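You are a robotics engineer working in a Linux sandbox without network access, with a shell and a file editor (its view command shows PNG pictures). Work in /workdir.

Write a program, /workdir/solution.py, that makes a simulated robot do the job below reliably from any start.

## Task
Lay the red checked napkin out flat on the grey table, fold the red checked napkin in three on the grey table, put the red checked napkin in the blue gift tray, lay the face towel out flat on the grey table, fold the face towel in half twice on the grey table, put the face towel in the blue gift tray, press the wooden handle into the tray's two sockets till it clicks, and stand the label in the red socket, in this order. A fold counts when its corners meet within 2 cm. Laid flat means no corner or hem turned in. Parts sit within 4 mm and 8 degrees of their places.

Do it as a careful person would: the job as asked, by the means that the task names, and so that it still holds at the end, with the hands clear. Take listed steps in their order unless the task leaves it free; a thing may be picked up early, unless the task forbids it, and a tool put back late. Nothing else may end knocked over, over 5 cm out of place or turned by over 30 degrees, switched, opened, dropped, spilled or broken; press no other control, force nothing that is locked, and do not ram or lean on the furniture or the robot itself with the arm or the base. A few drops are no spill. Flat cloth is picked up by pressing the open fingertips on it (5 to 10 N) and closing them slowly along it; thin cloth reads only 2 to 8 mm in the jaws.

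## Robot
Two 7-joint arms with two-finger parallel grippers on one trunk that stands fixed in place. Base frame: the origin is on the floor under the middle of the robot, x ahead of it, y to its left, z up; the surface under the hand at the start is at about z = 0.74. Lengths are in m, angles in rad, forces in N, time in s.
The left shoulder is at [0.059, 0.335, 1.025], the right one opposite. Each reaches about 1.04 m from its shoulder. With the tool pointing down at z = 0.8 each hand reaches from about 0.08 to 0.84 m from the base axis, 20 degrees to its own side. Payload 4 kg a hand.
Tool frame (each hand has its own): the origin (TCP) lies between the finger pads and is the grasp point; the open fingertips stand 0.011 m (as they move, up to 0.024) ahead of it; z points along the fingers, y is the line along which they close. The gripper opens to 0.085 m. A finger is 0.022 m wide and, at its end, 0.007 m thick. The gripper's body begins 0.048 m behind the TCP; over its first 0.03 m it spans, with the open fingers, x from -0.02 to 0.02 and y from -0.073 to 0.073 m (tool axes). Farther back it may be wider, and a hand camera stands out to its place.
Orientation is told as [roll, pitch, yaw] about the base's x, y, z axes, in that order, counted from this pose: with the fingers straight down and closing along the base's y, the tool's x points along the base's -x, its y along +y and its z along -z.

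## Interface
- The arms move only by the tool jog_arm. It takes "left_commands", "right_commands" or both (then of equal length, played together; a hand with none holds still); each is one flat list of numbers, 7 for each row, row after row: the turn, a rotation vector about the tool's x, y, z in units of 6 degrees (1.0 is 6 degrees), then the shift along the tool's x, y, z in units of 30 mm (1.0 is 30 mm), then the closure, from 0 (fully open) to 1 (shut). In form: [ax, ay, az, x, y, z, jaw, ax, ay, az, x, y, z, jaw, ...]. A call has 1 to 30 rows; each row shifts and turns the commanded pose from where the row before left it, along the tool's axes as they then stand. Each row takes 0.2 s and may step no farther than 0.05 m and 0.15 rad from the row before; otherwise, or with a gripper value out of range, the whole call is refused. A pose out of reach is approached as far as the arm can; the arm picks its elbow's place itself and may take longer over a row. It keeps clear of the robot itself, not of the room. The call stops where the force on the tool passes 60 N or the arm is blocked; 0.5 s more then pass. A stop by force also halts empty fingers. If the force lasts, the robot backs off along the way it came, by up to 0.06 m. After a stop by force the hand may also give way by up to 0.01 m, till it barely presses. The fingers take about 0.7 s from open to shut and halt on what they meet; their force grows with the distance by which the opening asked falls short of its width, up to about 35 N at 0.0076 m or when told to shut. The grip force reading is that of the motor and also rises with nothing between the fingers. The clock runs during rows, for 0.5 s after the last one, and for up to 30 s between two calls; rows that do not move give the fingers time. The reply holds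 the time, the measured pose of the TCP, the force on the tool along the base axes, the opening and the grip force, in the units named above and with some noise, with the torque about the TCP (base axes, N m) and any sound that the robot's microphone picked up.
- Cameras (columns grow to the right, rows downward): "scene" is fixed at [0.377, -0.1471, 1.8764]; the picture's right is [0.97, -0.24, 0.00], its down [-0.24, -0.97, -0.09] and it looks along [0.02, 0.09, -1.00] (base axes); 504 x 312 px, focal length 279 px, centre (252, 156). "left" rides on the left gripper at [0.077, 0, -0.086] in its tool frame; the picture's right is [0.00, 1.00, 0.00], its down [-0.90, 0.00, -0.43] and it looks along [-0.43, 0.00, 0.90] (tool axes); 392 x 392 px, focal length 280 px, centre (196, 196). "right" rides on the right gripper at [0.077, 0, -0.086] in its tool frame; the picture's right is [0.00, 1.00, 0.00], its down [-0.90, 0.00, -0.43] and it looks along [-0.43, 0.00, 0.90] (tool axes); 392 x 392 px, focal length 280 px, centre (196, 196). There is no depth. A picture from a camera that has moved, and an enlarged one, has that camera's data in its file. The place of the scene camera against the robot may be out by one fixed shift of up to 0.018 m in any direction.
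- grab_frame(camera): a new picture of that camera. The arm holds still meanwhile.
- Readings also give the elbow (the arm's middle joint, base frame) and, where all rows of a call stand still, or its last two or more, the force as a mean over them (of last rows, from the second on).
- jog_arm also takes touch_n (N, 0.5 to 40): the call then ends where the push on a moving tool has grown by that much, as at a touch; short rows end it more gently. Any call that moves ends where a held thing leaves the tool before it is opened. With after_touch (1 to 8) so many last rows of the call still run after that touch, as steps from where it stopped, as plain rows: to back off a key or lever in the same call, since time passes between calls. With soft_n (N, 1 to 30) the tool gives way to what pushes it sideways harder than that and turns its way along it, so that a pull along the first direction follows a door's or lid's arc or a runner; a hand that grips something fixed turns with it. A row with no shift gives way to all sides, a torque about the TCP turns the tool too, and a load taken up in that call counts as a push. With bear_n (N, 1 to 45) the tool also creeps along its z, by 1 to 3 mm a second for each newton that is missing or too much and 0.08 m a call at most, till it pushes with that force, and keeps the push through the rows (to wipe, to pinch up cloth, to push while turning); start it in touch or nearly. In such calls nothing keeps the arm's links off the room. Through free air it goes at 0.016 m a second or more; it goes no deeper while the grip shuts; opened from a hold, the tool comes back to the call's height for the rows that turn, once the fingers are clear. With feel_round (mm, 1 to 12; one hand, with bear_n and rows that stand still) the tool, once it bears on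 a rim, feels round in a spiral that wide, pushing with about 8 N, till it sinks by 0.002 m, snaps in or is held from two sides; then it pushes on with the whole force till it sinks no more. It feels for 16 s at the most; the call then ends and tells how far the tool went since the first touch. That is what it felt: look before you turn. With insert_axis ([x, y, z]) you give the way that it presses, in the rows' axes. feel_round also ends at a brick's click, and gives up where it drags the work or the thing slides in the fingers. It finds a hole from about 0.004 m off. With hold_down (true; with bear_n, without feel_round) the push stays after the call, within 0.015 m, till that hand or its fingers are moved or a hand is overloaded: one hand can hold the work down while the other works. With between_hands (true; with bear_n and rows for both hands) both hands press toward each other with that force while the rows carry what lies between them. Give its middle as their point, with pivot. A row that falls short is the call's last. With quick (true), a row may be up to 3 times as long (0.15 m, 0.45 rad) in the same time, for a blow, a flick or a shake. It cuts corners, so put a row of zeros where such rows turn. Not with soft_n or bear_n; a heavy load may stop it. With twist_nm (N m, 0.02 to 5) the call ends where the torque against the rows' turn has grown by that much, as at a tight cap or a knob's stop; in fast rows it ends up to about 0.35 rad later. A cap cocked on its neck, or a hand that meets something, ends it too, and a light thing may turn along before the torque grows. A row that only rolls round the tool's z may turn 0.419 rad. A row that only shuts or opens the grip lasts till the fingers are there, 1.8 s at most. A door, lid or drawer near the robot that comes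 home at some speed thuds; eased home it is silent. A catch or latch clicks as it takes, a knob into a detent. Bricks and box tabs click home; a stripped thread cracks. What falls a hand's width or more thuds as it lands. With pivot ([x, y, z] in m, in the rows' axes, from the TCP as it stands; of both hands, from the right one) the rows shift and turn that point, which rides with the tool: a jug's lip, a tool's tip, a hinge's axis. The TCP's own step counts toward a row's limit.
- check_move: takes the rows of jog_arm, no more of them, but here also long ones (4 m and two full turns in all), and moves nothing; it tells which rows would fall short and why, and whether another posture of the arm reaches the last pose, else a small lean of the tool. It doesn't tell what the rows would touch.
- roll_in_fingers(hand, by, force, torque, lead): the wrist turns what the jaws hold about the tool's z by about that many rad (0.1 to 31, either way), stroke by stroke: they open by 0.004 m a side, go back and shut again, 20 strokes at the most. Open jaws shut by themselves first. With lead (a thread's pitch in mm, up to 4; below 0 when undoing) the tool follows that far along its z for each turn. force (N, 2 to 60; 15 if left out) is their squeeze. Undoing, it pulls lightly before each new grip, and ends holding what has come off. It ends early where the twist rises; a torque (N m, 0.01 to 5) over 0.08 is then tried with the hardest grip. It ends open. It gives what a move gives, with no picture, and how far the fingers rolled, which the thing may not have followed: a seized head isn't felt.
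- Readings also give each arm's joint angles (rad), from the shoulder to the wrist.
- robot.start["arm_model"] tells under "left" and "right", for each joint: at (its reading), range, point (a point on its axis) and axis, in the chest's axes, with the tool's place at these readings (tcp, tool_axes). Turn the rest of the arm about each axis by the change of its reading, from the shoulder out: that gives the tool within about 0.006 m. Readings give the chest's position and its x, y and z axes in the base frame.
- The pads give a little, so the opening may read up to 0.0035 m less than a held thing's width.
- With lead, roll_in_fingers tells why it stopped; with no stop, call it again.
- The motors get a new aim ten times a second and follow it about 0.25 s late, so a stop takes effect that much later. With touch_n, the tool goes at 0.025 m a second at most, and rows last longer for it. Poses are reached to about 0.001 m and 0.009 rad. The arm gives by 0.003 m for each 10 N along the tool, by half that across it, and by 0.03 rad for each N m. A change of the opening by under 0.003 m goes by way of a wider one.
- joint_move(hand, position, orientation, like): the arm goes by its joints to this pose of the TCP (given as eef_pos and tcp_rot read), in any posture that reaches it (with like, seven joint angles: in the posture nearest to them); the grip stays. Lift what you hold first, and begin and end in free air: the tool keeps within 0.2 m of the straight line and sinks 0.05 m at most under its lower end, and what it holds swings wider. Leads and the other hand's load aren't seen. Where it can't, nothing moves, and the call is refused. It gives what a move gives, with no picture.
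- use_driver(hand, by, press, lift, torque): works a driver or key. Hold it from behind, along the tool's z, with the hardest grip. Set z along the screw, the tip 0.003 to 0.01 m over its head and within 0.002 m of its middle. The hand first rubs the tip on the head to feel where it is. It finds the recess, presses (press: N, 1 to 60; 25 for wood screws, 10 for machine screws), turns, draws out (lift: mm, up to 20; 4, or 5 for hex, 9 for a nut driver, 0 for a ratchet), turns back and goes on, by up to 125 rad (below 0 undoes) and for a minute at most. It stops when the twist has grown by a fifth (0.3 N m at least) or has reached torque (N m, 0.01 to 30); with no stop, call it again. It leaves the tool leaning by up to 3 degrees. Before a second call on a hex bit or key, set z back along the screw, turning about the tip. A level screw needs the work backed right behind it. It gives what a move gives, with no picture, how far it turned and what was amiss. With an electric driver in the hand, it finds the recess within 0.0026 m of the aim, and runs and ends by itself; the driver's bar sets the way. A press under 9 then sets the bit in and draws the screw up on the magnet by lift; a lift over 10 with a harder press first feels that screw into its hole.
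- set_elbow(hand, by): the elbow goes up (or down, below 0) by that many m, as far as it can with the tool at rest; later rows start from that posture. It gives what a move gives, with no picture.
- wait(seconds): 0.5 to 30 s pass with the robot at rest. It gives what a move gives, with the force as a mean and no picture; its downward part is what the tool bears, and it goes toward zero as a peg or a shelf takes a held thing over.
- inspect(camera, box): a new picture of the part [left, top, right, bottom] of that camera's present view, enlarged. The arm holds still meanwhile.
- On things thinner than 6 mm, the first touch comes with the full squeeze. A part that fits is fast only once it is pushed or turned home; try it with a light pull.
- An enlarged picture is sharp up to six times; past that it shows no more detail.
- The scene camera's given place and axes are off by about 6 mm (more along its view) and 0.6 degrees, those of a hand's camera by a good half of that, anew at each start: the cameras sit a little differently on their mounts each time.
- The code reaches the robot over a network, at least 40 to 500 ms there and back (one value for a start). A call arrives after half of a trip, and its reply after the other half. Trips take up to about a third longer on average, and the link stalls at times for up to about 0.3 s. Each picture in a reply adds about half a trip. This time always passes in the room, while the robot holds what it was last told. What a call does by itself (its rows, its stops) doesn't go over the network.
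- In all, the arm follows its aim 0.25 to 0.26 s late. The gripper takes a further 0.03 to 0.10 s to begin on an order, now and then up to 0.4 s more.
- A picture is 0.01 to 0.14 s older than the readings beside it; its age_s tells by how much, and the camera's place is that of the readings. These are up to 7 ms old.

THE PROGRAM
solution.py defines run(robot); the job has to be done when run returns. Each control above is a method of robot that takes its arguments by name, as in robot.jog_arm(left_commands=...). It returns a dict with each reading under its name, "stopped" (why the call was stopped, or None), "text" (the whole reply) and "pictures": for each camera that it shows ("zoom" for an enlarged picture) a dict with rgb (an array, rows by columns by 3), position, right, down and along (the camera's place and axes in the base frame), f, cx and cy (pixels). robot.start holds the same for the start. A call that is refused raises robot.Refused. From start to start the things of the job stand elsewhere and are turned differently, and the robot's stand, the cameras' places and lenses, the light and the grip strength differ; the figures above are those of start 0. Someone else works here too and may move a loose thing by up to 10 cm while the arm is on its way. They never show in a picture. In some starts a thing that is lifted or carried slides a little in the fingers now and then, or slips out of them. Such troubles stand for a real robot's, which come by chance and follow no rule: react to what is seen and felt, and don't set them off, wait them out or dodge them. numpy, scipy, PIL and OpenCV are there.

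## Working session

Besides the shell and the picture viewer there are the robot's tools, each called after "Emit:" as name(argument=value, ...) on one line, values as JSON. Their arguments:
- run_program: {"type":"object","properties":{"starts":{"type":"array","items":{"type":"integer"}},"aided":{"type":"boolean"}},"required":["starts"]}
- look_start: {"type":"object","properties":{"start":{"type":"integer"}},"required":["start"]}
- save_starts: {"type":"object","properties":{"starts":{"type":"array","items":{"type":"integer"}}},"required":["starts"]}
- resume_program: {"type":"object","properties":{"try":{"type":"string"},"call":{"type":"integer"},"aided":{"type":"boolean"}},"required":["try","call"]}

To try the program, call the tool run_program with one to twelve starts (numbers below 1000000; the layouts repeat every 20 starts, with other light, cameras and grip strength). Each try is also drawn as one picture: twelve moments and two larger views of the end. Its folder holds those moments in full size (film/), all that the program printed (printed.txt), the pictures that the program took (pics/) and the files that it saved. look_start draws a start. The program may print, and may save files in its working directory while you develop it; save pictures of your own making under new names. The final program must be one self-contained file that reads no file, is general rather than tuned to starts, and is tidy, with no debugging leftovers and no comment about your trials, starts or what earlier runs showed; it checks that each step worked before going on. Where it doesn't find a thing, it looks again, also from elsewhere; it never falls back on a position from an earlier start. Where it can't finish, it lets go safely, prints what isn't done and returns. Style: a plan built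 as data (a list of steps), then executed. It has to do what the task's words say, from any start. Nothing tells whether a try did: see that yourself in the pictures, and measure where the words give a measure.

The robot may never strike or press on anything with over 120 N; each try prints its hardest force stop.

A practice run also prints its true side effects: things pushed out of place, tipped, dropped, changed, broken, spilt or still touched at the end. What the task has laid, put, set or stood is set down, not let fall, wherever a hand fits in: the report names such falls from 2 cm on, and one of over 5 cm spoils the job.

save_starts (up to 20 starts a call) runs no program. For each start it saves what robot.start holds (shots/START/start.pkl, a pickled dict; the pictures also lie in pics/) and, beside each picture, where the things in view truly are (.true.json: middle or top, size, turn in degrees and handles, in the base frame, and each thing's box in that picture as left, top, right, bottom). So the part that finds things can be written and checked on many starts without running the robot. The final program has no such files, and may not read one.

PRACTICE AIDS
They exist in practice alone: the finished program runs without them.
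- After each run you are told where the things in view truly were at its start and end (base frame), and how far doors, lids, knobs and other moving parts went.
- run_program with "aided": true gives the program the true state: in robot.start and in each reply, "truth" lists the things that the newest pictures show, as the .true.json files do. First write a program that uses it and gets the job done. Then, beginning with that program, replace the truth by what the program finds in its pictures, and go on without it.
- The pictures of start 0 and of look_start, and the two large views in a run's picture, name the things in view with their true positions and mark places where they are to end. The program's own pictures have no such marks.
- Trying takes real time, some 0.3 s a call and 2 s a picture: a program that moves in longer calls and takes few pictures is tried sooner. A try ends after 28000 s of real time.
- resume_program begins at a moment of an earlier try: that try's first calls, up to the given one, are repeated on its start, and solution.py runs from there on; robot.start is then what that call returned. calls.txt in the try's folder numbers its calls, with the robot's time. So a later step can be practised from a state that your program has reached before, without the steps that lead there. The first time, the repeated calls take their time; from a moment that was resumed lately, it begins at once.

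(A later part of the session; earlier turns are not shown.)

```bash
cd /workdir; sed -n 1501,1900p sol.py
```

```text
            raise StepFailed("the corners of the %s do not meet" % self.cloth.name)
        if self.layers > 1 and not self.cloth.checked:
            face = self.outline.top_face().edges()
            short = max(min(np.linalg.norm(e.ends[0] - f.ends[0]) for f in face) for e in edges)
            log('#face', round(short * 1000), round(max(f.fault for f in face) * 1000))
            if max(short, *(f.fault for f in face)) > leeway:
                self.misfolds += 1
                raise StepFailed("the top layer of the %s falls short" % self.cloth.name)

    def pick_up(self, grip_for, thickness):
        """Pinches the cloth with the grip chosen for its outline, and tells both. A vain pinch leaves it as it lay."""
        for _ in range(3):
            if self.outline is None:
                self.check_shape()
            outline, grip = self.outline, grip_for(self.outline)
            if grip is None:
                break
            log('fold', tuple(grip.pinch), np.round(list(grip.poses.values()), 2).tolist())
            if self.take(grip, 2, thickness):
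                return outline, grip
            if self.arms.holders():
                self.press_open(grip, self.arms.holders())
            self.let_go(grip.poses)
        self.awkward = True
        raise StepFailed("the %s is not to be pinched with all its layers" % self.cloth.name)

    def bear(self, paths, **options):
        """Moves the hands that hold the cloth."""
        reply = self.arms.move(paths, **options)
        if reply["stopped"] or not all(map(self.arms.holding, paths)):
            state(self.arms, 'hang', list(paths))
            self.at = tips_of(self.arms.aim[next(iter(paths))])[:2]
            raise StepFailed("the %s slipped out of the fingers" % self.cloth.name)

    def glide(self, grip, lines, path, speed=0.08):
        """Goes through (way, height) along each hand's line (start, direction)."""
        self.bear({h: [fingertips_at(start + way * s, TABLE_Z + z, *grip.poses[h][3:5]) for s, z in path]
                   for h, (start, way) in lines.items()}, speed=speed)

    def lines_across(self, outline, edge, grip, offset=(0, 0)):
        """For each hand, the line from its place on this edge to the matching place on the opposite one."""
        lines = {}
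        for hand, bite in grip.bites.items():
            start, end = (min((b.at for b in e.bites(0.0155)), key=lambda at: abs((at - bite.at) @ edge.way))
                          for e in (edge, outline.edge(edge.inward)))
            lines[hand] = start, (end + 1.2 * np.array(offset) - start) / self.cloth.side
        return lines

    def release(self, outward, sweep, gap=0.05):
        """Opens both hands this far, while the inner fingers tip the standing fold outward; then they rise, and open so that nothing clings."""
        arms = self.arms
        state(arms, 'down')
        arms.hold({h: 0.02 if sweep else gap for h in HANDS})
        if sweep:
            gaps = np.linspace(0.02, gap, 5)[1:]
            ways = np.linspace(0, sweep + (gap - 0.02) / 2, 5)[1:]
            arms.play({h: [shifted(arms.aim[h], *(outward * way)) for way in ways] for h in HANDS}, {h: gaps for h in HANDS})
        if gap < 0.05:
            arms.move({h: shifted(arms.aim[h], dz=0.012) for h in HANDS})
            arms.move({h: shifted(arms.aim[h], *(outward * (gap - 0.05) / 2), 0.004) for h in HANDS}, {h: 0.05 for h in HANDS}, speed=0.03)
        arms.move({h: shifted(arms.aim[h], dz=0.05) for h in HANDS})
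        arms.hold({h: FULL_OPENING for h in HANDS})
        middle = np.mean([arms.aim[h][:2] for h in HANDS], axis=0)
        arms.move({h: shifted(arms.aim[h], *(0.03 * unit(arms.aim[h][:2] - middle)), 0.09) for h in HANDS})

    def fold_in_half(self, fold):
        side, level = self.cloth.side, self.cloth.thickness * self.layers * 2
        radius = side / 2 - fold.pinch.margin - fold.pinch.gap
        outline, grip = self.pick_up(lambda o: self.steady_grip(o.edge(fold.edge).bites(0.014), fold.pinch, -2 * radius * fold.edge), fold.thickness)
        edge = outline.edge(fold.edge)
        self.glide(grip, self.lines_across(outline, edge, grip, fold.offset),
                   [(side / 2 - radius * np.cos(t), level + max(0.004, 0.7 * radius * np.sin(t))) for t in np.linspace(0, np.pi, 9)[1:]])
        self.release(edge.inward, fold.sweep)
        self.parts, self.at = fold.parts, outline.middle + edge.inward * side / 4
        self.check_shape()

    def hem_below(self, hand, start, way):
        """How far along this line the cloth on the table begins, seen from the hand that holds its upper part."""
        here = tips_of(self.arms.aim[hand])[:2]
        m = Map(self.worker.picture(hand), TABLE_Z + 0.002, (here[0] - 0.13, here[0] + 0.13), (here[1] - 0.13, here[1] + 0.13))
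        points = m.place(np.argwhere(self.cloth.mask(m))) - start
        aside = np.abs(points @ left_of(unit(way)))
        firsts = [(points[np.abs(aside - d) < 0.001] @ way).min(initial=1.0) / (way @ way) for d in np.arange(0.016, 0.06, 0.002)]
        return float(np.percentile(firsts, 35))

    def fold_in_three(self):
        """Lifts the cloth at a third of its length, lays the long part out and folds back over it with the short part tucked in."""
        third = self.cloth.side / 3
        drop = third - RIDGE
        outline, grip = self.pick_up(lambda o: self.steady_grip(o.edge(AHEAD).bites(0.014), Pinch(2 * RIDGE, drop, 7, 0), -0.07 * AHEAD), self.cloth.wad)
        edge = outline.edge(AHEAD)
        lines, first = self.lines_across(outline, edge, grip), edge.middle[0] - 0.535
        self.glide(grip, lines, [(third + RIDGE, 0.06), (first, third + drop + 0.014)], 0.1)
        self.settle(HANDS)
        self.glide(grip, lines, [(first + 0.004, third + drop + 0.004), (first + third + 0.016, drop), (first + 0.045, 0.052)], 0.06)
        hems = {h: np.clip(self.hem_below(h, *lines[h]), first - 0.03, first + 0.02) for h in HANDS}
        log('# hems', np.array(list(hems.values())) - first)
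        lines = {h: (start + way * hems[h], way) for h, (start, way) in lines.items()}
        self.glide(grip, lines, [(RIDGE + 0.012, 0.03), (RIDGE, 3 * self.cloth.thickness + 0.003)], 0.06)
        self.release(-edge.inward, 0.025, 0.02)
        self.parts, self.at = (3, 1), edge.middle + edge.inward * (first + third / 2)
        self.check_shape()

    def check_in_tray(self, tray, floor):
        self.at, self.base = tray.middle, floor
        self.check_shape(0.005)
        tray = self.things.find_tray()
        if (np.abs(tray.local(self.outline.ring)) > [tray.length / 2, tray.width / 2]).any():
            raise StepFailed("the %s hangs over the tray's rim" % self.cloth.name)

    def strip_into_tray(self):
        """Lets the strip hang from both hands by its closed edge, turns it to run along the tray and lays it across the floor."""
        def turn_for(outline):
            return nearest_turn(tray.angle - bearing(outline.edge(AHEAD).way), QUARTER, np.pi)

        arms, tray = self.arms, self.things.find_tray()
        outline, grip = self.pick_up(lambda o: self.steady_grip(o.edge(AHEAD).bites(0.02), STRIP_SCOOP, -0.15 * LEFT, turn_for(o) + 0.3), 0.0026)
        edge, turn = outline.edge(AHEAD), turn_for(outline)
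        left, right = (tips_of(arms.aim[h])[:2] for h in HANDS)
        middle, half = (left + right) / 2, (left - right) / 2
        drop, outward = self.cloth.side / 3 - grip.pinch.gap - grip.pinch.margin + 0.003, -heading(bearing(edge.inward) + turn)
        touch, high = tray.at(-0.015) - outward * 0.057, tray.top + drop + 0.05
        stations = [(middle + edge.inward * 0.03, 0, TABLE_Z + drop + 0.01), (middle + edge.inward * 0.03, 0, high)]
        stations += [(middle + (touch - middle) * t ** 2, t, high) for t in np.linspace(0, 1, 7)[1:]]
        stations += [(touch, 1, TRAY_FLOOR + drop + 0.025), (touch + outward * (drop + 0.012), 1, TRAY_FLOOR + 0.022),
                     (touch + outward * (drop + 0.02), 1, TRAY_FLOOR + 0.011)]
        paths = {h: [self.worker.reaching(h, centre + SIDE[h] * (np.linalg.norm(half) - 0.001) * heading(bearing(half) + turn * t), z,
                                          arms.aim[h][3] + turn * t, arms.aim[h][4] * (1 - t)) for centre, t, z in stations] for h in HANDS}
        self.bear({h: p[:-2] for h, p in paths.items()}, speed=0.12, spin=0.45)
        state(arms, 'hang')
        self.settle(HANDS)
        arms.move({h: p[-2:] for h, p in paths.items()}, speed=0.06)
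        self.release(outward, 0.025, 0.02)
        arms.move({"left": shifted(arms.aim["left"], 0, 0.2, 0.06), "right": shifted(arms.aim["right"], dz=0.1)})
        self.check_in_tray(tray, TRAY_FLOOR)

    def square_into_tray(self):
        """Lets the folded cloth hang by its last crease and lays it along the tray, on top of what lies there.

        Scooping the crease up draws the top layer back; a backward lean of the hand lets it slide forward again."""
        arms, hand, tray, floor = self.arms, "right", self.things.find_tray(), TRAY_FLOOR + 0.008
        outline, grip = self.pick_up(lambda o: self.one_hand_grip(Bite(o.edge(LEFT).middle, o.edge(LEFT).inward), SQUARE_SCOOP, [hand]), 0.008)
        here, inward, length = arms.aim[hand], outline.edge(LEFT).inward, outline.edge(AHEAD).length
        drop, yaw = length - grip.pinch.gap - grip.pinch.margin, nearest_turn(tray.angle - QUARTER, -0.9, np.pi)
        side = self.inner_side(grip, hand)
        start, along, lean = tips_of(here)[:2], -side * heading(yaw + QUARTER), -side * 0.6
        touch, level, high = tray.middle - along * (length / 2 + 0.02), floor + self.layers * self.cloth.thickness, floor + drop + 0.03
        path = [fingertips_at(start + inward * drop * (1 - np.cos(t)) * 0.7, TABLE_Z + 0.02 + drop * np.sin(t), here[3]) for t in (0.5, 1, QUARTER)]
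        path += [shifted(path[-1], dz=0.075), fingertips_at(touch, TABLE_Z + drop + 0.095, yaw), fingertips_at(touch, high, yaw, 0, lean)]
        self.bear({hand: path}, speed=0.12, spin=0.6)
        state(arms, 'hang', [hand])
        self.settle([hand])
        arms.move({hand: [fingertips_at(touch + along * (drop + 0.03) * np.sin(t * QUARTER), high + (level - high) * t, yaw, 0, lean * (1 - t * t))
                          for t in np.linspace(0, 1, 6)[1:]]}, speed=0.07)
        state(arms, 'down', [hand])
        self.work_fingers(grip, [hand], grip.pinch.gap)
        arms.move({hand: shifted(arms.aim[hand], dz=0.15)})
        self.check_in_tray(tray, floor)


# ------------------------------------------------------ the handle and the label

# A part's own frame is that of the tool which holds it by its head: x runs across it, y through it and z toward its tips.
Part = namedtuple("Part", "name seat length tips radius colour socket_colour depth forces marks rests holds")
Mark = namedtuple("Mark", "colour points weight")     # where a colour shows on a part or, with a weight below zero, does not
Held = namedtuple("Held", "point axes")       # the middle between a part's tips and its axes, in the tool frame


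def patch(xs, zs):
    return np.array([(x, 0, z) for x in xs for z in zs])


def arches(*offsets):
    """Lines that run along the handle, this far outside its middle line."""
    turns, legs = np.linspace(0, np.pi, 17), np.linspace(0.088, 0.134, 4)
    return np.vstack([line for d in offsets for line in (
        np.c_[(HANDLE_SPAN / 2 + d) * np.cos(turns), 0 * turns, 0.074 - (0.076 + d) * np.sin(turns)],
        patch([HANDLE_SPAN / 2 + d, -HANDLE_SPAN / 2 - d], legs))])


STICK = np.linspace(0.028, 0.075, 10)
HANDLE = Part("wooden handle", HANDLE_SEAT, 0.138, (-HANDLE_SPAN / 2, HANDLE_SPAN / 2), 0.006, is_dark_wood, is_wood, 0.03, (20, 30, 40),
              marks=[Mark(is_dark_wood, arches(-0.004, 0.004), 1), Mark(is_dark_wood, arches(-0.011, 0.011), -0.7)],
              rests=[(1, 0), (1.3, 0), (2, 0)],
              holds=[(0.1105, 0.1, 0), (-0.1105, 0.1, 0), (0.078, 0.02, 0.97), (-0.078, 0.02, -0.97), (0, -0.002, QUARTER)])
LABEL = Part("label", LABEL_SEAT, 0.078, (0.0,), 0.0025, is_stick, is_red, 0.022, (4,),
             marks=[Mark(is_stick, patch([0], STICK), 0.6), Mark(is_stick, patch([-0.007, 0.007], STICK), -0.55),
                    Mark(is_card, patch(np.linspace(-0.022, 0.022, 6), np.linspace(-0.009, 0.018, 4)), 0.4),
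                    Mark(is_card, np.r_[patch([-0.031, 0.031], [-0.007, 0.005, 0.017]), patch([-0.02, -0.01, 0.01, 0.02], [-0.018, 0.027])], -0.3)],
             rests=[(1, 0), (1.3, 0), (2, 0), (0, 0), (1.2, 1)],
             holds=[(0, 0.048, 0)])
FOOT_Z = 0.748                                # of a part that stands in the holder
DOWN = np.array([0.0, 0.0, -1.0])


def showing(view, colour):
    """Which pixels have this colour."""
    tones = tones_of(view.rgb)
    red, yellow, _ = np.moveaxis(tones - grey_of(tones[view.free > 0]), -1, 0)
    return (colour(red, yellow) & (view.free > 0)).astype(np.uint8)


def shaft_in(view, tip, colour):
    """For the shaft that ends near this point: the normal of the plane through it and the camera, and the ray to its end."""
    mask = cv2.morphologyEx(showing(view, colour), cv2.MORPH_OPEN, np.ones((5, 5))) > 0
    end, above = view.project([tip, tip - 0.02 * DOWN])
    scale, down = np.linalg.norm(end - above) / 0.02, unit(end - above)
    near = np.linalg.norm(np.moveaxis(np.indices(mask.shape)[::-1], 0, -1) - above, axis=-1) < 0.025 * scale
    pixels = np.argwhere(largest(mask, near))[:, ::-1]
    for _ in range(2):
        along, across = pixels @ down, pixels @ left_of(down)
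        last = along.max(initial=0)
        shaft = (along < last - 0.009 * scale) & (along > last - 0.032 * scale)
        if shaft.sum() < 200 or np.std(across[shaft]) > 0.009 * scale:
            return None
        slope, offset = np.polyfit(along[shaft], across[shaft], 1)
        end, down = last * down + (offset + slope * last) * left_of(down), unit(down + slope * left_of(down))
    return unit(np.cross(view.ray(end), view.ray(end - 50 * down))), unit(view.ray(end))


def pose_in(views, part, place, chance):
    """The part's axes and origin near this place that agree best with these views, and how well they do, from 0 to 1."""
    def blurred(images, by):
        return [cv2.GaussianBlur(image.astype(np.float32), (0, 0), by) for image in images]

    def shown(images, points):
        pixels = [view.project(points).astype(np.float32) for view in views]
        return np.array([cv2.remap(image, at[..., 0], at[..., 1], cv2.INTER_LINEAR) for image, at in zip(images, pixels)])

    def settled(turns, middles):
        """The best of the poses that a swarm finds which starts from these."""
        for scatter in 0.84 ** np.arange(21):
            placed = [middles[:, None] + (mark.points - centre) @ turns.inv().as_matrix() for mark in part.marks]
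            lift = np.zeros((len(middles), 1, 3))
            lift[..., 2] = np.maximum(TABLE_Z + 0.003 - np.hstack(placed[::2])[..., 2].min(1, keepdims=True), 0)
            scores = sum(mark.weight * shown(layers[mark.colour], points + lift).mean((0, 2)) for mark, points in zip(part.marks, placed))
            middles = middles + lift[:, 0]
            best = np.tile(np.argsort(-scores)[:200], 8)
            found = turns[best[0]].as_matrix(), middles[best[0]] - turns[best[0]].apply(centre), float(scores[best[0]])
            jolts = chance.normal(0, scatter, (len(best), 6)) * (np.arange(len(best)) >= 200)[:, None]
            turns, middles = Rotation.from_rotvec(0.1 * jolts[:, :3]) * turns[best], middles[best] + 0.005 * jolts[:, 3:]
        return found

    layers = {colour: blurred([showing(view, colour) for view in views], 1.2) for colour in {mark.colour for mark in part.marks}}
    colour, body, _ = part.marks[0]
    width = views[0].f * 2 * part.radius / (views[0].eye[2] - TABLE_Z)
    slender = [layer - wide for layer, wide in zip(layers[colour], blurred(layers[colour], 0.75 * width))]
    spots, centre = np.argwhere(slender[0] > 0.25)[:, ::-1], body.mean(0)
    spots = spots[np.linalg.norm(views[0].on_level(spots, TABLE_Z + 0.03) - place, axis=1) < 0.25]
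    if len(spots) == 0:
        return np.eye(3), np.zeros(3), 0.0
    levels = TABLE_Z + 0.004 + 0.16 * chance.random((30000, 1)) ** 1.5
    seeds = np.c_[views[0].on_level(chance.choice(spots, len(levels)), levels), levels]
    seeds, count, found = seeds[np.argsort(-shown(slender, seeds[:, None]).min(0)[:, 0])[:800]], 12000, []
    for rest in part.rests:
        slant = QUARTER * np.array(rest) + chance.uniform(-1, 1, (count, 2)) ** 3 * [0.5, 0.3]
        turns = Rotation.from_euler("ZXZ", np.c_[chance.uniform(0, 2 * np.pi, count), slant])
        found.append(settled(turns, chance.choice(seeds, count) - turns.apply(chance.choice(body, count) - centre)))
    return max(found, key=lambda f: f[2])


Hold = namedtuple("Hold", "hand pose inner offer")    # inner: the tool's axes and place in the part's frame; None for its head
PINCH_GAP = 0.034


class PartWork:
    """Carries one part, and brings it back into the right hand if it has fallen."""

    hand = "right"

    def __init__(self, things, part):
        self.things, self.worker, self.arms, self.part = things, things.worker, things.arms, part
        self.loose = False                    # whether it has left the holder and is not yet fast
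        self.at = LOOKOUTS[0]                 # where to look first

    def move(self, path, hand=hand, **options):
        reply = self.arms.move({hand: path}, **options)
        self.at = self.arms.aim[hand][:2]
        if self.arms.opening(hand) < 0.002:
            raise StepFailed("the %s slipped out of the fingers" % self.part.name)
        return reply

    def shut_on_head(self, p):
        """Moves the open hand on to this pose, shuts it and tells whether it has the part's head."""
        arms, hand = self.arms, self.hand
        arms.move({hand: p}, speed=0.025, touch_n=4)
        if not arms.arrived(hand, p):
            return False
        arms.hold({hand: np.r_[0.03, 0.02, 0.014, 0, 0, 0]}, 6); state(arms, 'gripped', [hand])
        return 0.002 < arms.opening(hand) < 0.009

    def pose_near(self, place, border):
        """The part's pose, as told by three views of this place."""
        worker, views = self.worker, []
        hand = "left" if place[1] > 0.04 else "right"
        for offset in ((0, -0.09), (0, 0.09), (0.1, 0)):
            worker.go({hand: worker.over(hand, np.clip(place, (0.34, -0.55), (0.74, 0.38)) + offset, 1.08)}, worker.spare_fingers())
            views.append(worker.close_up(hand, np.r_[place, TABLE_Z + 0.03], border))
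        found = pose_in(views, self.part, place, worker.chance)
        log('#pose', _N[0], found[2], found[1], 'down', found[0][:, 2], 'normal', found[0][:, 1])
        return found

    def locate(self):
        """The part's axes and origin: looked for where it fell, or else all over the table, and then from close by."""
        self.worker.relax()
        for place in [self.at] + [p for p in LOOKOUTS if p != CADDY_LOOKOUT]:
            axes, origin, agreement = self.pose_near(np.array(place), 0.3)
            if agreement > 0.33:
                middle = origin + axes[:, 2] * self.part.length / 2
                axes, origin, agreement = self.pose_near(middle[:2], 1.05 * self.part.length)
                if agreement > 0.5:
                    self.at = middle[:2]
                    return axes * ([-1, -1, 1] if axes[2, 1] > 0 else 1), origin
        raise StepFailed("the %s is nowhere to be seen" % self.part.name)

    def takeover(self):
        """The pose in which the right hand takes the part's head from the left hand."""
        return pose((0.45, self.worker.lane - 0.02), 0.9, -np.pi, 0, -0.78)

    def holds(self, axes, origin):
        """Yields the ways to take hold: by the head, or by a pinch from above its face, which the left hand may offer to the right."""
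        def placed(hand, inner, axes, origin):
            return pose_of(axes @ inner[0], origin + axes @ inner[1], SIDE[hand] * 2.4)

        takeover, reach = self.takeover(), self.arms.reach["left"]
        for flip in (1, -1):
            yield Hold(self.hand, pose_of(axes * [flip, flip, 1], origin, -2.4), None, None)
            for hand, (x, z, angle) in itertools.product(HANDS, self.part.holds):
                along = flip * np.array([np.sin(angle), 0, np.cos(angle)])
                inner = np.column_stack([along, np.cross([0, 1, 0], along), [0, 1, 0]]), np.array([x, -0.021, z])
                offer = placed(hand, inner, axes_of(takeover), takeover[:3])
                apt = (hand == "left" and self.at[1] > self.worker.lane - 0.1 and angle == 0 and reach.can_wind(offer)
                       and reach.shortfall(offer) <= 0 and hands_apart(offer, takeover, PINCH_GAP) > -0.02)
                yield Hold(hand, placed(hand, inner, axes, origin), inner, offer if apt else None)

    def best_hold(self, axes, origin):
        """The hold that is within reach, clear of other things and soonest leads to the right hand, or None."""
        tray, holder = self.things.find_tray(), self.things.find_holder()
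        neighbour = (Block(holder.at(LABEL_SEAT), 0, 0.05, 0.05, FOOT_Z + LABEL.length + 0.012) if self.part is HANDLE else
                     Block(tray.middle, tray.angle, 0.01, HANDLE_SPAN + 0.014, HANDLE_TOP + 0.016))
        options = []
        for hold in self.holds(axes, origin):
            p, reach = hold.pose, self.arms.reach[hold.hand]
            lean, room = np.arccos(axes_of(p)[:, 2] @ DOWN), clearance(p, PINCH_GAP, [neighbour, *self.worker.blocks.values()])
            if lean < 0.9 and reach.can_wind(p) and reach.shortfall(p) < 0.025:
                cost = lean + 0.6 * (hold.offer is None) + 20 * max(reach.shortfall(p), 0) + 80 * max(0.008 - room, 0) + 0.05 * abs(p[3])
                options.append((cost + 0.1 * self.worker.chance.normal(), hold))
        hold = min(options, key=lambda o: o[0], default=(0, None))[1]
        if hold: log('#hold', hold.hand, hold.pose, hold.inner and hold.inner[1], hold.offer, min(o[0] for o in options), len(options))
        return hold

    def nudge(self, axes, origin):
        """Lays over a part that has come to stand on an edge."""
        top = max((origin + axes @ point for mark in self.part.marks[::2] for point in mark.points), key=lambda p: p[2])
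        way = heading(nearest_turn(bearing(axes[:, 1]), bearing([0.47, self.worker.lane] - top[:2]), np.pi))
        hand, z = "left" if top[1] > 0.04 else "right", max(top[2] - 0.012, TABLE_Z + 0.01)
        start, end = (self.worker.reaching(hand, top[:2] + by * way, z, SIDE[hand] * 0.8) for by in (-0.04, 0.025))
        log('#nudge', start, end)
        if self.worker.go({hand: [shifted(start, dz=0.2), shifted(start, dz=0.04)]}, {hand: 0.004}):
            self.arms.move({hand: [start, end]}, speed=0.025, touch_n=3)
        self.arms.move({hand: shifted(self.arms.aim[hand], dz=0.15)})

    def take_hold(self, hold):
        """Takes this hold and, unless it is that of the head, lifts the part; tells whether the hand has it."""
        arms, hand, p = self.arms, hold.hand, hold.pose
        if self.worker.go({hand: [np.r_[drawn_back(p, 0.06)[:2], 1.04, p[3:]], drawn_back(p, 0.06), drawn_back(p, 0.03)]}, {hand: PINCH_GAP}):
            if hold.inner is None:
                if self.shut_on_head(p):
                    return True
            else:
                if arms.move({hand: drawn_back(p, -0.004)}, speed=0.012, touch_n=2)["stopped"]:
                    arms.move({hand: drawn_back(arms.aim[hand], 0.0012)})
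                state(arms, 'touch', [hand])
                arms.hold({hand: np.r_[0.026, 0.018, 0.012, 0.006, 0, 0]}, 6); state(arms, 'pinched', [hand])
                if abs(arms.opening(hand) - 2 * self.part.radius) < 0.0036 and arms.opening(hand) > 0.002:
                    self.move(shifted(arms.aim[hand], dz=0.03), hand, speed=0.04)
                    self.move(shifted(arms.aim[hand], dz=0.07), hand, speed=0.1); state(arms, 'lifted', [hand])
                    return True
            arms.hold({hand: PINCH_GAP})
        arms.move({hand: shifted(arms.aim[hand], dz=0.15)})
        return False

    def lay_down(self, hold):
        """Lays the pinched part flat in the lane, with its head toward the robot as far as the wrist allows."""
        arms, hand = self.arms, hold.hand
        poses = []
        for way in (0, -0.6, 0.6, -1.2):
            axes = np.column_stack([np.r_[heading(way - QUARTER), 0], DOWN, np.r_[heading(way), 0]])
            origin = np.r_[0.44, self.worker.lane, TABLE_Z + 0.003] - axes[:, 2] * self.part.length / 2
            poses.append(pose_of(axes @ hold.inner[0], origin + axes @ hold.inner[1], SIDE[hand] * 2.4))
        p, here = next(filter(arms.reach[hand].can_wind, poses), poses[0]), arms.aim[hand]
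        high = max(here[2], HANDLE_TOP + 0.05 if self.part is LABEL and here[1] < self.worker.lane - 0.15 else 0.88)
        self.move([np.r_[here[:2], high, here[3:]], np.r_[p[:2], high, p[3:]], shifted(p, dz=0.03)], hand, speed=0.12)
        self.move(shifted(p, dz=-0.003), hand, speed=0.015, touch_n=2); state(arms, 'laid', [hand])
        arms.hold({hand: PINCH_GAP})
        arms.move({hand: shifted(arms.aim[hand], dz=0.15)})

    def make_ready(self):
        """Moves the fallen part until the left hand can offer it, and tells that hold; None if the right hand has it by the head."""
        for _ in range(6):
```

```bash
cd /workdir; sed -n 1901,2250p sol.py
```

```text
            axes, origin = self.locate()
            hold = self.best_hold(axes, origin)
            if hold is None:
                self.nudge(axes, origin)
            elif hold.offer is not None:
                return hold
            elif self.take_hold(hold):
                if hold.inner is None:
                    return None
                self.lay_down(hold)
        raise StepFailed("the %s is not to be picked up again" % self.part.name)

    def hand_over(self, hold):
        """The left hand picks the part up and raises its head, and the right hand takes it from there."""
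        arms, takeover = self.arms, self.takeover()
        if not self.take_hold(hold):
            raise StepFailed("the %s is not to be picked up again" % self.part.name)
        self.move([shifted(hold.offer, dz=0.04), hold.offer], "left", speed=0.1, spin=0.5)
        arms.move({self.hand: [drawn_back(takeover, 0.15), drawn_back(takeover, 0.04)]}, {self.hand: 0.05}); state(arms, 'offer')
        if not self.shut_on_head(takeover):
            arms.hold({self.hand: 0.05})
            arms.move({self.hand: drawn_back(arms.aim[self.hand], 0.15)})
            arms.move({self.hand: self.worker.parked(self.hand)})
            self.lay_down(hold)
            raise StepFailed("the %s does not pass from hand to hand" % self.part.name)
        arms.hold({"left": PINCH_GAP})
        arms.move({"left": [drawn_back(hold.offer, 0.06), shifted(drawn_back(hold.offer, 0.15), dy=0.15)]})
        arms.move({"left": self.worker.parked("left")}, {"left": FULL_OPENING})
        self.move(pose(takeover[:2], FOOT_Z + self.part.length + 0.05, -QUARTER), speed=0.1, spin=0.5)


FEELS = [np.zeros(2)] + [r * heading(QUARTER + k * np.pi + turn) for r in (0.0017, 0.0033) for turn in (0, 1.05, -1.05) for k in (0, 1)]


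class Fitting(PartWork):
    """Takes one part out of the holder and sets it into the tray's sockets."""

    def __init__(self, things, part):
        super().__init__(things, part)
        self.held = self.as_gripped = Held(np.array([0, 0, part.length]), np.eye(3))

    def socket_near(self, place, yaw):
        """The middle of the socket's hole, seen from right above it."""
        worker, target = self.worker, np.r_[place, SOCKET_TOP]
        past_part = np.r_[0.05 * heading(yaw + QUARTER), 0.1] * self.arms.holding(self.hand)
        for height in (0.22, 0.26, 0.3):
            worker.go({self.hand: shifted(camera_at(target + [0, 0, height], target, yaw), *past_part)}, worker.spare_fingers())
            m = Map(worker.close_up(self.hand, target, 0.025), SOCKET_TOP, *np.column_stack([target[:2] - 0.026, target[:2] + 0.026]))
            face = largest(opened(self.part.socket_colour(m.red, m.yellow) & m.seen, 0.001))
            if face.sum() > 100:
                hole = largest(opened(hull_of(face) & (m.light < np.percentile(m.light[face], 70) - 0.55), 0.001))
                log('socket', face.sum(), hole.sum(), m.place(np.argwhere(hole).mean(0)), m.place(np.argwhere(hull_of(face)).mean(0)), place)
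                if 15 < hole.sum() < 170:
                    return m.place(np.argwhere(hole).mean(0))
                target[:2] = m.place(np.argwhere(face).mean(0))
        raise StepFailed("the socket for the %s is not to be seen" % self.part.name)

    def sockets(self):
        """The places of the part's sockets, and the yaw in which it goes into them."""
        tray = self.things.find_tray()
        yaw = nearest_turn(tray.angle + QUARTER, -QUARTER, np.pi)
        if len(self.part.tips) == 1:
            return [self.socket_near(tray.at(RED_SOCKET), yaw)], yaw
        a, b = (self.socket_near(tray.at(0, across), 0.0) for across in self.part.tips)
        return [a, b], nearest_turn(bearing(a - b), yaw, np.pi)

    def take(self):
        """Grips the part in the holder with the tool upright and draws it straight up."""
        arms, hand = self.arms, self.hand
        for _ in range(3):
            holder = self.things.find_holder()
            p = pose(holder.at(self.part.seat), FOOT_Z + self.part.length, nearest_turn(holder.angle, -QUARTER, np.pi))
            if self.worker.go({hand: [np.r_[p[:2], 1.02, p[3:]], shifted(p, dz=0.04)]}, {hand: 0.04}):
                arms.move({hand: p}, speed=0.025, touch_n=4)
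                if self.shut_on_head(p):
                    self.things.loaded, self.loose = False, True
                    self.move(shifted(p, dz=0.035), speed=0.04); state(arms, 'lifted', [hand])
                    return self.move(shifted(p, dz=0.07))
            arms.hold({hand: 0.04})
            arms.move({hand: shifted(arms.aim[hand], dz=0.12)})
        raise StepFailed("the %s is not to be had from the holder" % self.part.name)

    def gauge(self):
        """Holds the part low over the bare table, where the other hand's camera measures how it sits in the fingers.

        If its tips do not show, it is taken to sit as it was gripped."""
        arms, hand, part, lane = self.arms, self.hand, self.part, self.worker.lane
        p = pose((0.44, lane + 0.03), TABLE_Z + 0.033 + part.length, -QUARTER)
        self.move([np.r_[p[:2], arms.aim[hand][2], p[3:]], p], speed=0.12)
        tool = arms.measured(hand)
        tips = tool[:3] + np.array([(x, 0, part.length) for x in part.tips]) @ axes_of(tool).T
        sights = [[] for _ in tips]
        for x in (0.28, 0.6, 0.22, 0.54):
            eye = np.array([x, lane + 0.27, 1.0])
            arms.move({other(hand): camera_at(eye, tips.mean(0), 0.0)})
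            for tip, found in zip(tips, sights):
                view = self.worker.close_up(other(hand), tip - 0.012 * DOWN, 0.035)
                shaft = shaft_in(view, tip, part.colour)
                if shaft:
                    found.append((view.eye, *shaft))
            if all(len(found) > 1 and np.ptp([eye[0] for eye, _, _ in found]) > 0.2 for found in sights):
                break
        else:
            log('#ungauged')
            return self.as_gripped
        ends, ways = [], []
        for found in sights:
            eyes, normals, rays = np.moveaxis(found, 1, 0)
            planes = np.vstack([normals, 0.05 * np.cross(normals, rays)])
            through = np.vstack([eyes, eyes + [part.radius * unit(ray * [1, 1, 0]) for ray in rays]])
            ends.append((np.linalg.lstsq(planes, (planes * through).sum(1), rcond=None)[0] - tool[:3]) @ axes_of(tool))
            ways.append(np.linalg.svd(normals)[2][-1] @ axes_of(tool))
        point = np.mean(ends, axis=0)
        log('gauge', np.array(ends) * 1000, np.array(ways))
        if len(ends) == 2:
            along = unit(ends[1] - ends[0])
            down = unit(point - along * (point @ along))
        else:
            down = ways[0] * np.sign(ways[0][2])
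            along = unit(np.cross([0, 1, 0], down))
        return Held(point, np.column_stack([along, np.cross(down, along), down]))

    def tips(self):
        tool = self.arms.measured(self.hand)
        return tool[:3] + axes_of(tool) @ self.held.point

    def depth(self):
        """How far the tips are below the sockets' tops."""
        return SOCKET_TOP - self.tips()[2]

    def rise(self):
        self.move(shifted(self.arms.aim[self.hand], dz=self.depth() + 0.03), speed=0.06)

    def feel_in(self, middle, yaw):
        """Carries the part over, well away from the table's edge, and feels for the sockets with light touches round their place."""
        arms, hand = self.arms, self.hand
        axes = axes_of(pose(middle, 0, yaw)) @ self.held.axes.T
        p = pose_of(axes, np.r_[middle, SOCKET_TOP + 0.009] - axes @ self.held.point, yaw)
        self.rise()
        x, (_, y, z) = max(p[0], TABLE_X[0] + 0.13), arms.aim[hand][:3]
        self.move([np.r_[x, y, z, p[3:]], np.r_[x, p[1], z, p[3:]], np.r_[p[:2], z, p[3:]], p], speed=0.12)
        for offset in FEELS:
            for _ in range(2):
                self.move(arms.aim[hand] + np.clip(shifted(p, *offset) - arms.measured(hand), -0.015, 0.015))
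            log('miss', (self.tips() - [*middle, SOCKET_TOP]) * 1000, nearest_turn(arms.measured(hand)[3] - p[3], 0))
            self.move(shifted(arms.aim[hand], dz=-0.016 - self.part.depth), speed=0.015, touch_n=3)
            log('depth', self.depth(), arms.force(hand))
            if self.depth() > 0.006:
                return bool(arms.reading["stopped"])
        return False

    def bring_in(self):
        """Gets the part into the right hand and its tips into the sockets; tells whether they went in."""
        arms, hand, hold = self.arms, self.hand, None
        if self.loose and not arms.holding(hand):
            hold, self.held = self.make_ready(), self.as_gripped
            seat = self.things.tray.at(RED_SOCKET if self.part is LABEL else 0)
            if not hold and self.depth() > 0.006 and np.linalg.norm(self.tips()[:2] - seat) < 0.009:
                return True
        if arms.holding(hand):
            self.rise()
        sockets, yaw = self.sockets()
        if hold:
            self.hand_over(hold)
        elif not self.loose:
            self.take()
        self.held = self.gauge()
        return self.feel_in(np.mean(sockets, axis=0), yaw)

    def press_home(self, clicks):
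        """Presses the part in, harder and with a new grip for as long as no click is heard; tells whether it is home."""
        arms, hand = self.arms, self.hand
        for count, force in enumerate(self.part.forces):
            if count:
                arms.hold({hand: 0.016})
                arms.hold({hand: 0}, 3)
            arms.hold({hand: 0}, 8, bear_n=force)
            log('pressed', force, self.depth(), arms.force(hand))
            if arms.clicks > clicks:
                return True
        return self.depth() > self.part.depth - 0.005

    def is_seen_in_red_socket(self):
        """Whether the part's straight shaft is seen to stand there."""
        worker, tray = self.worker, self.things.find_tray()
        target = np.r_[tray.at(RED_SOCKET), SOCKET_TOP]
        for turn in (0.6, -0.6, 1.2, -1.2):
            eye = target + np.r_[-0.12 * heading(tray.angle + turn), 0.26]
            if eye[0] > 0.25 and worker.go({self.hand: camera_at(eye, target, -QUARTER)}, worker.spare_fingers()):
                view = worker.close_up(self.hand, target - 0.012 * DOWN, 0.035)
                shaft = shaft_in(view, target, self.part.colour)
                log('seen in', turn, shaft and (np.linalg.norm(np.cross(shaft[1], target - view.eye)), shaft[0][2]))
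                if shaft and np.linalg.norm(np.cross(shaft[1], target - view.eye)) < 0.01 and abs(shaft[0][2]) < 0.14:
                    return True
        return False

    def fit(self):
        arms, hand = self.arms, self.hand
        for _ in range(6):
            clicks = arms.clicks
            if self.bring_in():
                home = self.press_home(clicks)
                arms.hold({hand: 0.035})
                arms.move({hand: shifted(arms.aim[hand], dz=0.13)})
                if home if self.part is HANDLE else self.is_seen_in_red_socket():
                    return
                break
        raise StepFailed("the %s does not go home" % self.part.name)


# ------------------------------------------------------------------ the plan

# After a failure the job goes on `back` steps earlier; a `tidy` step is also taken when the job is given up.
Step = namedtuple("Step", "name action tries back tidy", defaults=(2, 0, False))


def plan_for(worker):
    things = Things(worker)
    napkin, towel = Folding(things, NAPKIN), Folding(things, TOWEL)
    return [
        Step("bring the arms into their easy posture", worker.get_ready, 4),
        Step("calibrate the left camera", lambda: worker.calibrate("left"), 3),
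        Step("calibrate the right camera", lambda: worker.calibrate("right"), 3),
        Step("survey the table", things.survey),
        Step("slide the holder out of the way", lambda: things.holder_to(HOLDER_AWAY)),
        Step("lay the red checked napkin out flat", napkin.spread),
        Step("fold the red checked napkin in three", napkin.fold_in_three, 8, 1),
        Step("put the red checked napkin in the tray", napkin.strip_into_tray, 6, 2),
        Step("lay the face towel out flat", towel.spread),
        Step("fold the face towel in half", lambda: towel.fold_in_half(FIRST_FOLD), 8, 1),
        Step("fold the face towel in half again", lambda: towel.fold_in_half(SECOND_FOLD), 8, 2),
        Step("put the face towel in the tray", towel.square_into_tray, 5, 3),
        Step("slide the holder within reach", lambda: things.holder_to(HOLDER_AT_HAND)),
        Step("press the wooden handle into the tray's sockets", Fitting(things, HANDLE).fit, 8),
        Step("stand the label in the red socket", Fitting(things, LABEL).fit, 8),
        Step("slide the holder back to its place", things.holder_back, tidy=True),
        Step("slide the mats back to their places", things.mats_back, tidy=True),
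        Step("take the hands clear", worker.withdraw, tidy=True),
    ]


def attempt(worker, step):
    """Takes the step and tells whether it worked; if not, the hands end up empty and clear."""
    try:
        log('#step', round(worker.arms.reading['time']), step.name)
        step.action()
        return True
    except (StepFailed, worker.robot.Refused, ValueError, cv2.error) as trouble:
        print("Could not %s: %s." % (step.name, trouble))
        log('#failed', trouble, *([] if isinstance(trouble, StepFailed) else [__import__('traceback').format_exc()]))
        worker.let_go()
        return False


def run(robot):
    worker = Worker(robot)
    plan, position, failures = plan_for(worker), 0, Counter()
    plan = adjusted(worker, plan)
    while position < len(plan):
        step = plan[position]
        if attempt(worker, step):
            position += 1
            continue
        failures[step] += 1
        if failures[step] >= step.tries or worker.arms.reading["time"] > V['limit']:
            undone = [step] + [s for s in plan[position + 1:] if not (s.tidy and attempt(worker, s))]
            print("Not done: %s." % "; ".join(s.name for s in undone))
            return
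        position -= step.back
    log('#end', worker.arms.reading['time'])

# ---- development helpers
import pickle, time
_T0 = time.time()
def log(*a):
    with open('log.txt', 'a') as f:
        print('%5.0f' % (time.time() - _T0), *[np.round(x, 4).tolist() if isinstance(x, (np.ndarray, float)) else x for x in a], file=f)
def state(A, tag='', hands=HANDS):
    r = A.reading
    for h in hands:
        e = A.measured(h) - A.aim[h]
        log(tag, h, 't', r['time'], 'p', np.round(A.measured(h), 3), 'err', np.round(e * 1000, 1), 'F', r[h + '_ft_force'], 'open', r[h + '_opening'], 'q', np.round(r[h + '_joint angles'], 1), (r['stopped'] or '')[:40], ' '.join(l[:200] for l in r['text'].split('\n') if 'out of reach' in l and l.startswith(h)))
def truth(r, name):
    t = r.get('truth') or []
    if isinstance(t, dict): t = t['things']
    return [x for x in t if x['name'] == name]
def snap(A, cam, name=None, box=None):
    r = A.note(A.robot.grab_frame(camera=cam) if box is None else A.robot.inspect(camera=cam, box=box))
    p = r['pictures'][cam if box is None else 'zoom']
    if name: pickle.dump((p, {k: v for k, v in r.items() if k != 'pictures'}), open(name + '.pkl', 'wb'))
    return p
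LAYOUTS={0: [0.485, 0.245, 1.071, 0.433, -0.154, 1.101], 1: [0.44, 0.134, 1.06, 0.422, -0.183, 1.065], 2: [0.439, 0.138, 1.091, 0.48, -0.256, 1.003], 3: [0.517, 0.169, 1.043, 0.438, -0.141, 1.051], 4: [0.485, 0.246, 1.078, 0.5, -0.212, 1.016], 5: [0.437, 0.143, 1.089, 0.508, -0.193, 1.023], 6: [0.439, 0.137, 1.061, 0.417, -0.194, 1.072], 7: [0.407, 0.213, 1.084, 0.509, -0.19, 1.044], 8: [0.486, 0.243, 1.037, 0.498, -0.218, 1.026], 9: [0.51, 0.185, 1.012, 0.409, -0.21, 1.083], 10: [0.43, 0.163, 1.068, 0.429, -0.166, 1.098], 11: [0.498, 0.218, 1.06, 0.481, -0.253, 1.054], 12: [0.499, 0.214, 0.995, 0.478, -0.259, 1.062], 13: [0.411, 0.207, 1.095, 0.478, -0.259, 1.012], 14: [0.482, 0.252, 0.995, 0.49, -0.236, 1.042], 15: [0.509, 0.19, 1.032, 0.477, -0.261, 1.008], 16: [0.483, 0.25, 1.05, 0.416, -0.195, 1.099], 17: [0.518, 0.164, 1.019, 0.42, -0.187, 1.096], 18: [0.505, 0.201, 1.028, 0.506, -0.198, 1.006], 19: [0.419, 0.189, 1.071, 0.429, -0.167, 1.071]}
def which(robot):
    v=np.array(robot.start['left_eef_pos']+robot.start['right_eef_pos'])
    return min(LAYOUTS,key=lambda i:np.linalg.norm(v-LAYOUTS[i]))
_N = [0]
def keep_view(view, reading):
    _N[0] += 1
    import copy
    v = dict(view.__dict__); v['rgb'] = v['rgb'].astype(np.uint8)
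    pickle.dump((v, {k: x for k, x in reading.items() if k != 'pictures'}), open('v%03d.pkl' % _N[0], 'wb'))
def load_view(f):
    v, r = pickle.load(open(f, 'rb')); o = View.__new__(View); o.__dict__.update(v); o.rgb = o.rgb.astype(np.float32); return o, r
def draw(o, extra=(), name=None):
    m = o.map; im = np.clip(m.rgb, 0, 255).astype(np.uint8).copy()
    c = lambda p: tuple(int(round(v)) for v in m.cell(p)[::-1])
    for p in o.ring[::4]: cv2.circle(im, c(p), 0, (0, 0, 0))
    for k in o.corners:
        col = (0, 160, 0) if k.squareness > 0.5 else (255, 0, 255)
        if k.squareness > 0.3:
            for r in k.runs: cv2.line(im, c(k.at), c(r[-1]), (0, 0, 255), 1)
        cv2.circle(im, c(k.at), 4, col, 1); cv2.putText(im, '%d' % (k.squareness * 100), c(k.at - k.inward * 0.014 + [0.004, -0.008]), 0, 0.4, col, 1)
    for p in extra: cv2.circle(im, c(p), 3, (0, 255, 255), -1)
    if name: cv2.imwrite('%s_%03d.png' % (name, _N[0]), im[..., ::-1])
    return im

def cached_calibration(W):
    import os
    C = pickle.load(open('/workdir/calib.pkl', 'rb')) if os.path.exists('/workdir/calib.pkl') else {}
    for k, (p, e) in C.items():
        if np.allclose(p, W.robot.start['pictures']['scene']['position'], atol=2e-4):
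            W.mount = dict(left=e[0], right=e[1]); log('cached', k); return
    for h in HANDS: W.calibrate(h)
def guarded(f):
    def run(robot):
        try: f(robot)
        except Exception:
            import traceback; t = traceback.format_exc(); log(t); print('CRASH', t.strip().split('\n')[-1][:100])
    return run
def variant():
    import fcntl, json
    with open('/workdir/queue.txt', 'r+') as f:
        fcntl.flock(f, fcntl.LOCK_EX); ls = f.read().strip().split('\n'); f.seek(0); f.truncate(); f.write('\n'.join(ls[1:] or ls))
    v = eval('dict(%s)' % ls[0]); log('variant', v); V.update(v); return v
def resumed(robot, k):
    log('keys', list(robot.start))
    s0 = pickle.load(open('/workdir/shots/%d/start.pkl' % (k % 20), 'rb'))
    for key in s0:
        if key not in robot.start: robot.start[key] = s0[key]
    W = Worker(robot); e = pickle.load(open('/workdir/calib.pkl', 'rb'))[k][1]; W.mount = dict(left=e[0], right=e[1])
    W.blocks = {'t': Block((0.492, -0.415), 0, 0.37, 0.246, 0.797), 'h': Block((0.76, -0.11), QUARTER, 0.313, 0.05, 0.89)}
    return W

def true_corners(F,o=None,tag='true'):
    t=truth(F.arms.reading,F.cloth.name)
    if not t: return
    C=np.array(t[0]['corners']); out=[]
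    if o is not None and o.area>0.8*F.cloth.side**2:
        for p in C:
            e=min(o.edges(),key=lambda e:np.linalg.norm(e.ends[0]-p[:2])); d=p[:2]-e.ends[0]
```

Emit:
save_starts(starts=[161,164,165,167,169,170,171,172,175,177,178,179])

```text
shots/161: start.pkl, pics/000_scene.true.json, pics/000_right.true.json, pics/000_left.true.json
shots/164: start.pkl, pics/000_scene.true.json, pics/000_right.true.json, pics/000_left.true.json
shots/165: start.pkl, pics/000_scene.true.json, pics/000_right.true.json, pics/000_left.true.json
shots/167: start.pkl, pics/000_scene.true.json, pics/000_right.true.json, pics/000_left.true.json
shots/169: start.pkl, pics/000_scene.true.json, pics/000_right.true.json, pics/000_left.true.json
shots/170: start.pkl, pics/000_scene.true.json, pics/000_right.true.json, pics/000_left.true.json
shots/171: start.pkl, pics/000_scene.true.json, pics/000_right.true.json, pics/000_left.true.json
shots/172: start.pkl, pics/000_scene.true.json, pics/000_right.true.json, pics/000_left.true.json
shots/175: start.pkl, pics/000_scene.true.json, pics/000_right.true.json, pics/000_left.true.json
shots/177: start.pkl, pics/000_scene.true.json, pics/000_right.true.json, pics/000_left.true.json
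shots/178: start.pkl, pics/000_scene.true.json, pics/000_right.true.json, pics/000_left.true.json
shots/179: start.pkl, pics/000_scene.true.json, pics/000_right.true.json, pics/000_left.true.json
```

```bash
cd /workdir; nproc; free -g; cat ed.py mock.py summ.py lv.py body.py; ls runs/027_start0 runs/025_start0 | head -120
```

```text
2
               total        used        free      shared  buff/cache   available
Mem:               3           0           3           0           0           3
Swap:              0           0           0
def sub(f, a, b, n=1):
    s=open(f).read(); assert a in s, (f,a[:60]); open(f,'w').write(s.replace(a,b,n))
def between(f, a, b, new):
    s=open(f).read(); i=s.index(a); j=s.index(b,i) if b else len(s); open(f,'w').write(s[:i]+new+s[j:])
"""Dry run: replays kinematics only, with stored pictures, to catch coding errors."""
import sys,pickle,numpy as np,os,glob,runpy,json
from scipy.spatial.transform import Rotation as R
class Refused(Exception): pass
D=np.diag([-1.,1,-1])
class Mock:
    Refused=Refused
    def __init__(s,k,views):
        s.start=pickle.load(open(f'/workdir/shots/{k}/start.pkl','rb')); s.r={a:b for a,b in s.start.items() if a!='pictures'}
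        T=json.load(open(glob.glob(f'/workdir/shots/{k}/pics/*scene.true.json')[0])); s.start['truth']=s.r['truth']=T
        s.views=views; s.n=0; s.k=0
    def rep(s,**k): return dict(s.r,stopped=None,text='',pictures={},**k)
    def jog_arm(s,**k):
        for h in ('left','right'):
            if h+'_commands' not in k: continue
            rows=np.reshape(k[h+'_commands'],(-1,7)); assert 0<len(rows)<=30
            p=np.array(s.r[h+'_eef_pos']); M=R.from_euler('xyz',s.r[h+'_tcp_rot']).as_matrix()@D; q=3 if k.get('quick') else 1
            for r in rows:
                assert np.linalg.norm(r[3:6])*.03<=.05*q and np.linalg.norm(r[:3])*.10472<=.15*q and 0<=r[6]<=1,(h,r)
                p=p+M@r[3:6]*.03; M=M@R.from_rotvec(r[:3]*.10472).as_matrix()
            s.r[h+'_eef_pos']=p.tolist(); s.r[h+'_tcp_rot']=R.from_matrix(M@D).as_euler('xyz').tolist(); s.r[h+'_opening']=max(0.009,0.0853*(1-r[6]))
        return s.rep()
    def joint_move(s,hand,position,orientation,like): s.r[hand+'_eef_pos']=position; s.r[hand+'_tcp_rot']=orientation; return s.rep()
    def wait(s,**k): return s.rep()
    def grab_frame(s,camera):
        r=s.rep()
        if camera=='scene': r['pictures']={'scene':s.start['pictures']['scene']}; return r
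        s.k+=1; r['pictures']={camera:s.pic()}; return r
    def pic(s):
        v=pickle.load(open(s.views[s.k%len(s.views)],'rb'))[0]
        return dict(rgb=v['rgb'],position=v['eye'],right=v['axes'][:,0],down=v['axes'][:,1],along=v['axes'][:,2],f=v['f'],cx=v['centre'][0]+.5,cy=v['centre'][1]+.5)
    def inspect(s,camera,box):
        r=s.rep(); r['pictures']={'zoom':s.pic()}; return r
views=[os.path.abspath(f) for f in sys.argv[2:]]
os.makedirs('/tmp/mock',exist_ok=True); os.chdir('/tmp/mock'); [os.remove(f) for f in glob.glob('*')]
G={'__name__':'sol'}; exec(compile(open('/workdir/solution.py').read(),'solution.py','exec'),G)
if os.environ.get('FLAT'): G['Spreading'].is_flat=G['Spreading'].is_in_lane=lambda s,o,*a:True
G['run'](Mock(int(sys.argv[1]),views))
import sys,re,glob
for d in sorted(glob.glob(f'runs/{sys.argv[1]}_start*'),key=lambda d:int(d.split('start')[1])):
    if sys.argv[2:] and d.split('start')[1] not in sys.argv[2:]: continue
    out=[]
    for l in open(d+'/log.txt'):
        m=re.match(r'\s*\d+ (lifted|hang|down|probed) (l|r).*open ([0-9.]*)',l)
        if m:
            if m[1] in('lifted','probed') or float(m[3])<0.0007: out.append(m[1][0].replace('l','')+m[2]+'%.0f'%(float(m[3])*1e4))
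        elif 'STOP' in l: out.append('SLIP' if 'held thing' in l else 'REACH' if 'out of reach' in l else 'STOP')
        elif ' area ' in l: out.append('A%.0f |'%(float(l.split()[2])*1e4))
        elif ' slid l' in l: out.append('slide')
        elif l[6:].startswith('fold'): out.append('FOLD')
        elif l[6:].startswith('probe '): out.append(l[12:].strip().replace(' ',''))
        elif l[6:].startswith('#'): out.append(l[6:].strip())
    print(d.split('start')[1],' '.join(out))
import sys,pickle,numpy as np
from dv import sheet
run,cols,size=sys.argv[1],int(sys.argv[2]),int(sys.argv[3]); ims=[];labs=[]
for a in sys.argv[4:]:
    k,ns=a.split(':')
    for n in ns.split(','):
        ims.append(pickle.load(open(f'runs/{run}_start{k}/v{int(n):03d}.pkl','rb'))[0]['rgb']); labs.append(f'{k}/{n}')
sheet(ims,cols=cols,size=size,labels=labs)
def adjusted(W, plan):
    V.update(limit=1650, mat=0.025, record=True)
    def again():
        if W.arms.reading['time'] > 1250:
            log('#skip')
            return
        for s in plan[8:12]:
            if not attempt(W, s): break
        else:
            n = plan[5].action.__self__
            return
        raise StepFailed('second cycle')
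    return plan[:12] + [Step('towel again', again, 3, 4)] + plan[12:]
run=guarded(run)
runs/025_start0:
calls.txt
film.png
log.txt
o_002.png
o_004.png
o_006.png
o_008.png
o_010.png
o_012.png
o_016.png
o_019.png
o_022.png
o_025.png
o_028.png
o_031.png
o_034.png
o_036.png
o_038.png
o_040.png
o_042.png
o_044.png
o_046.png
o_048.png
o_050.png
o_053.png
printed.txt
solution.py
v001.pkl
v002.pkl
v003.pkl
v004.pkl
v005.pkl
v006.pkl
v007.pkl
v008.pkl
v009.pkl
v010.pkl
v011.pkl
v012.pkl
v013.pkl
v014.pkl
v015.pkl
v016.pkl
v017.pkl
v018.pkl
v019.pkl
v020.pkl
v021.pkl
v022.pkl
v023.pkl
v024.pkl
v025.pkl
v026.pkl
v027.pkl
v028.pkl
v029.pkl
v030.pkl
v031.pkl
v032.pkl
v033.pkl
v034.pkl
v035.pkl
v036.pkl
v037.pkl
v038.pkl
v039.pkl
v040.pkl
v041.pkl
v042.pkl
v043.pkl
v044.pkl
v045.pkl
v046.pkl
v047.pkl
v048.pkl
v049.pkl
v050.pkl
v051.pkl
v052.pkl
v053.pkl
v054.pkl
v055.pkl

runs/027_start0:
calls.txt
film.png
log.txt
printed.txt
solution.py
v001.pkl
v002.pkl
v003.pkl
v004.pkl
v005.pkl
v006.pkl
v007.pkl
v008.pkl
v009.pkl
v010.pkl
v011.pkl
v012.pkl
v013.pkl
v014.pkl
v015.pkl
v016.pkl
v017.pkl
v018.pkl
v019.pkl
v020.pkl
v021.pkl
v022.pkl
v023.pkl
v024.pkl
v025.pkl
v026.pkl
v027.pkl
v028.pkl
v029.pkl
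v030.pkl
```

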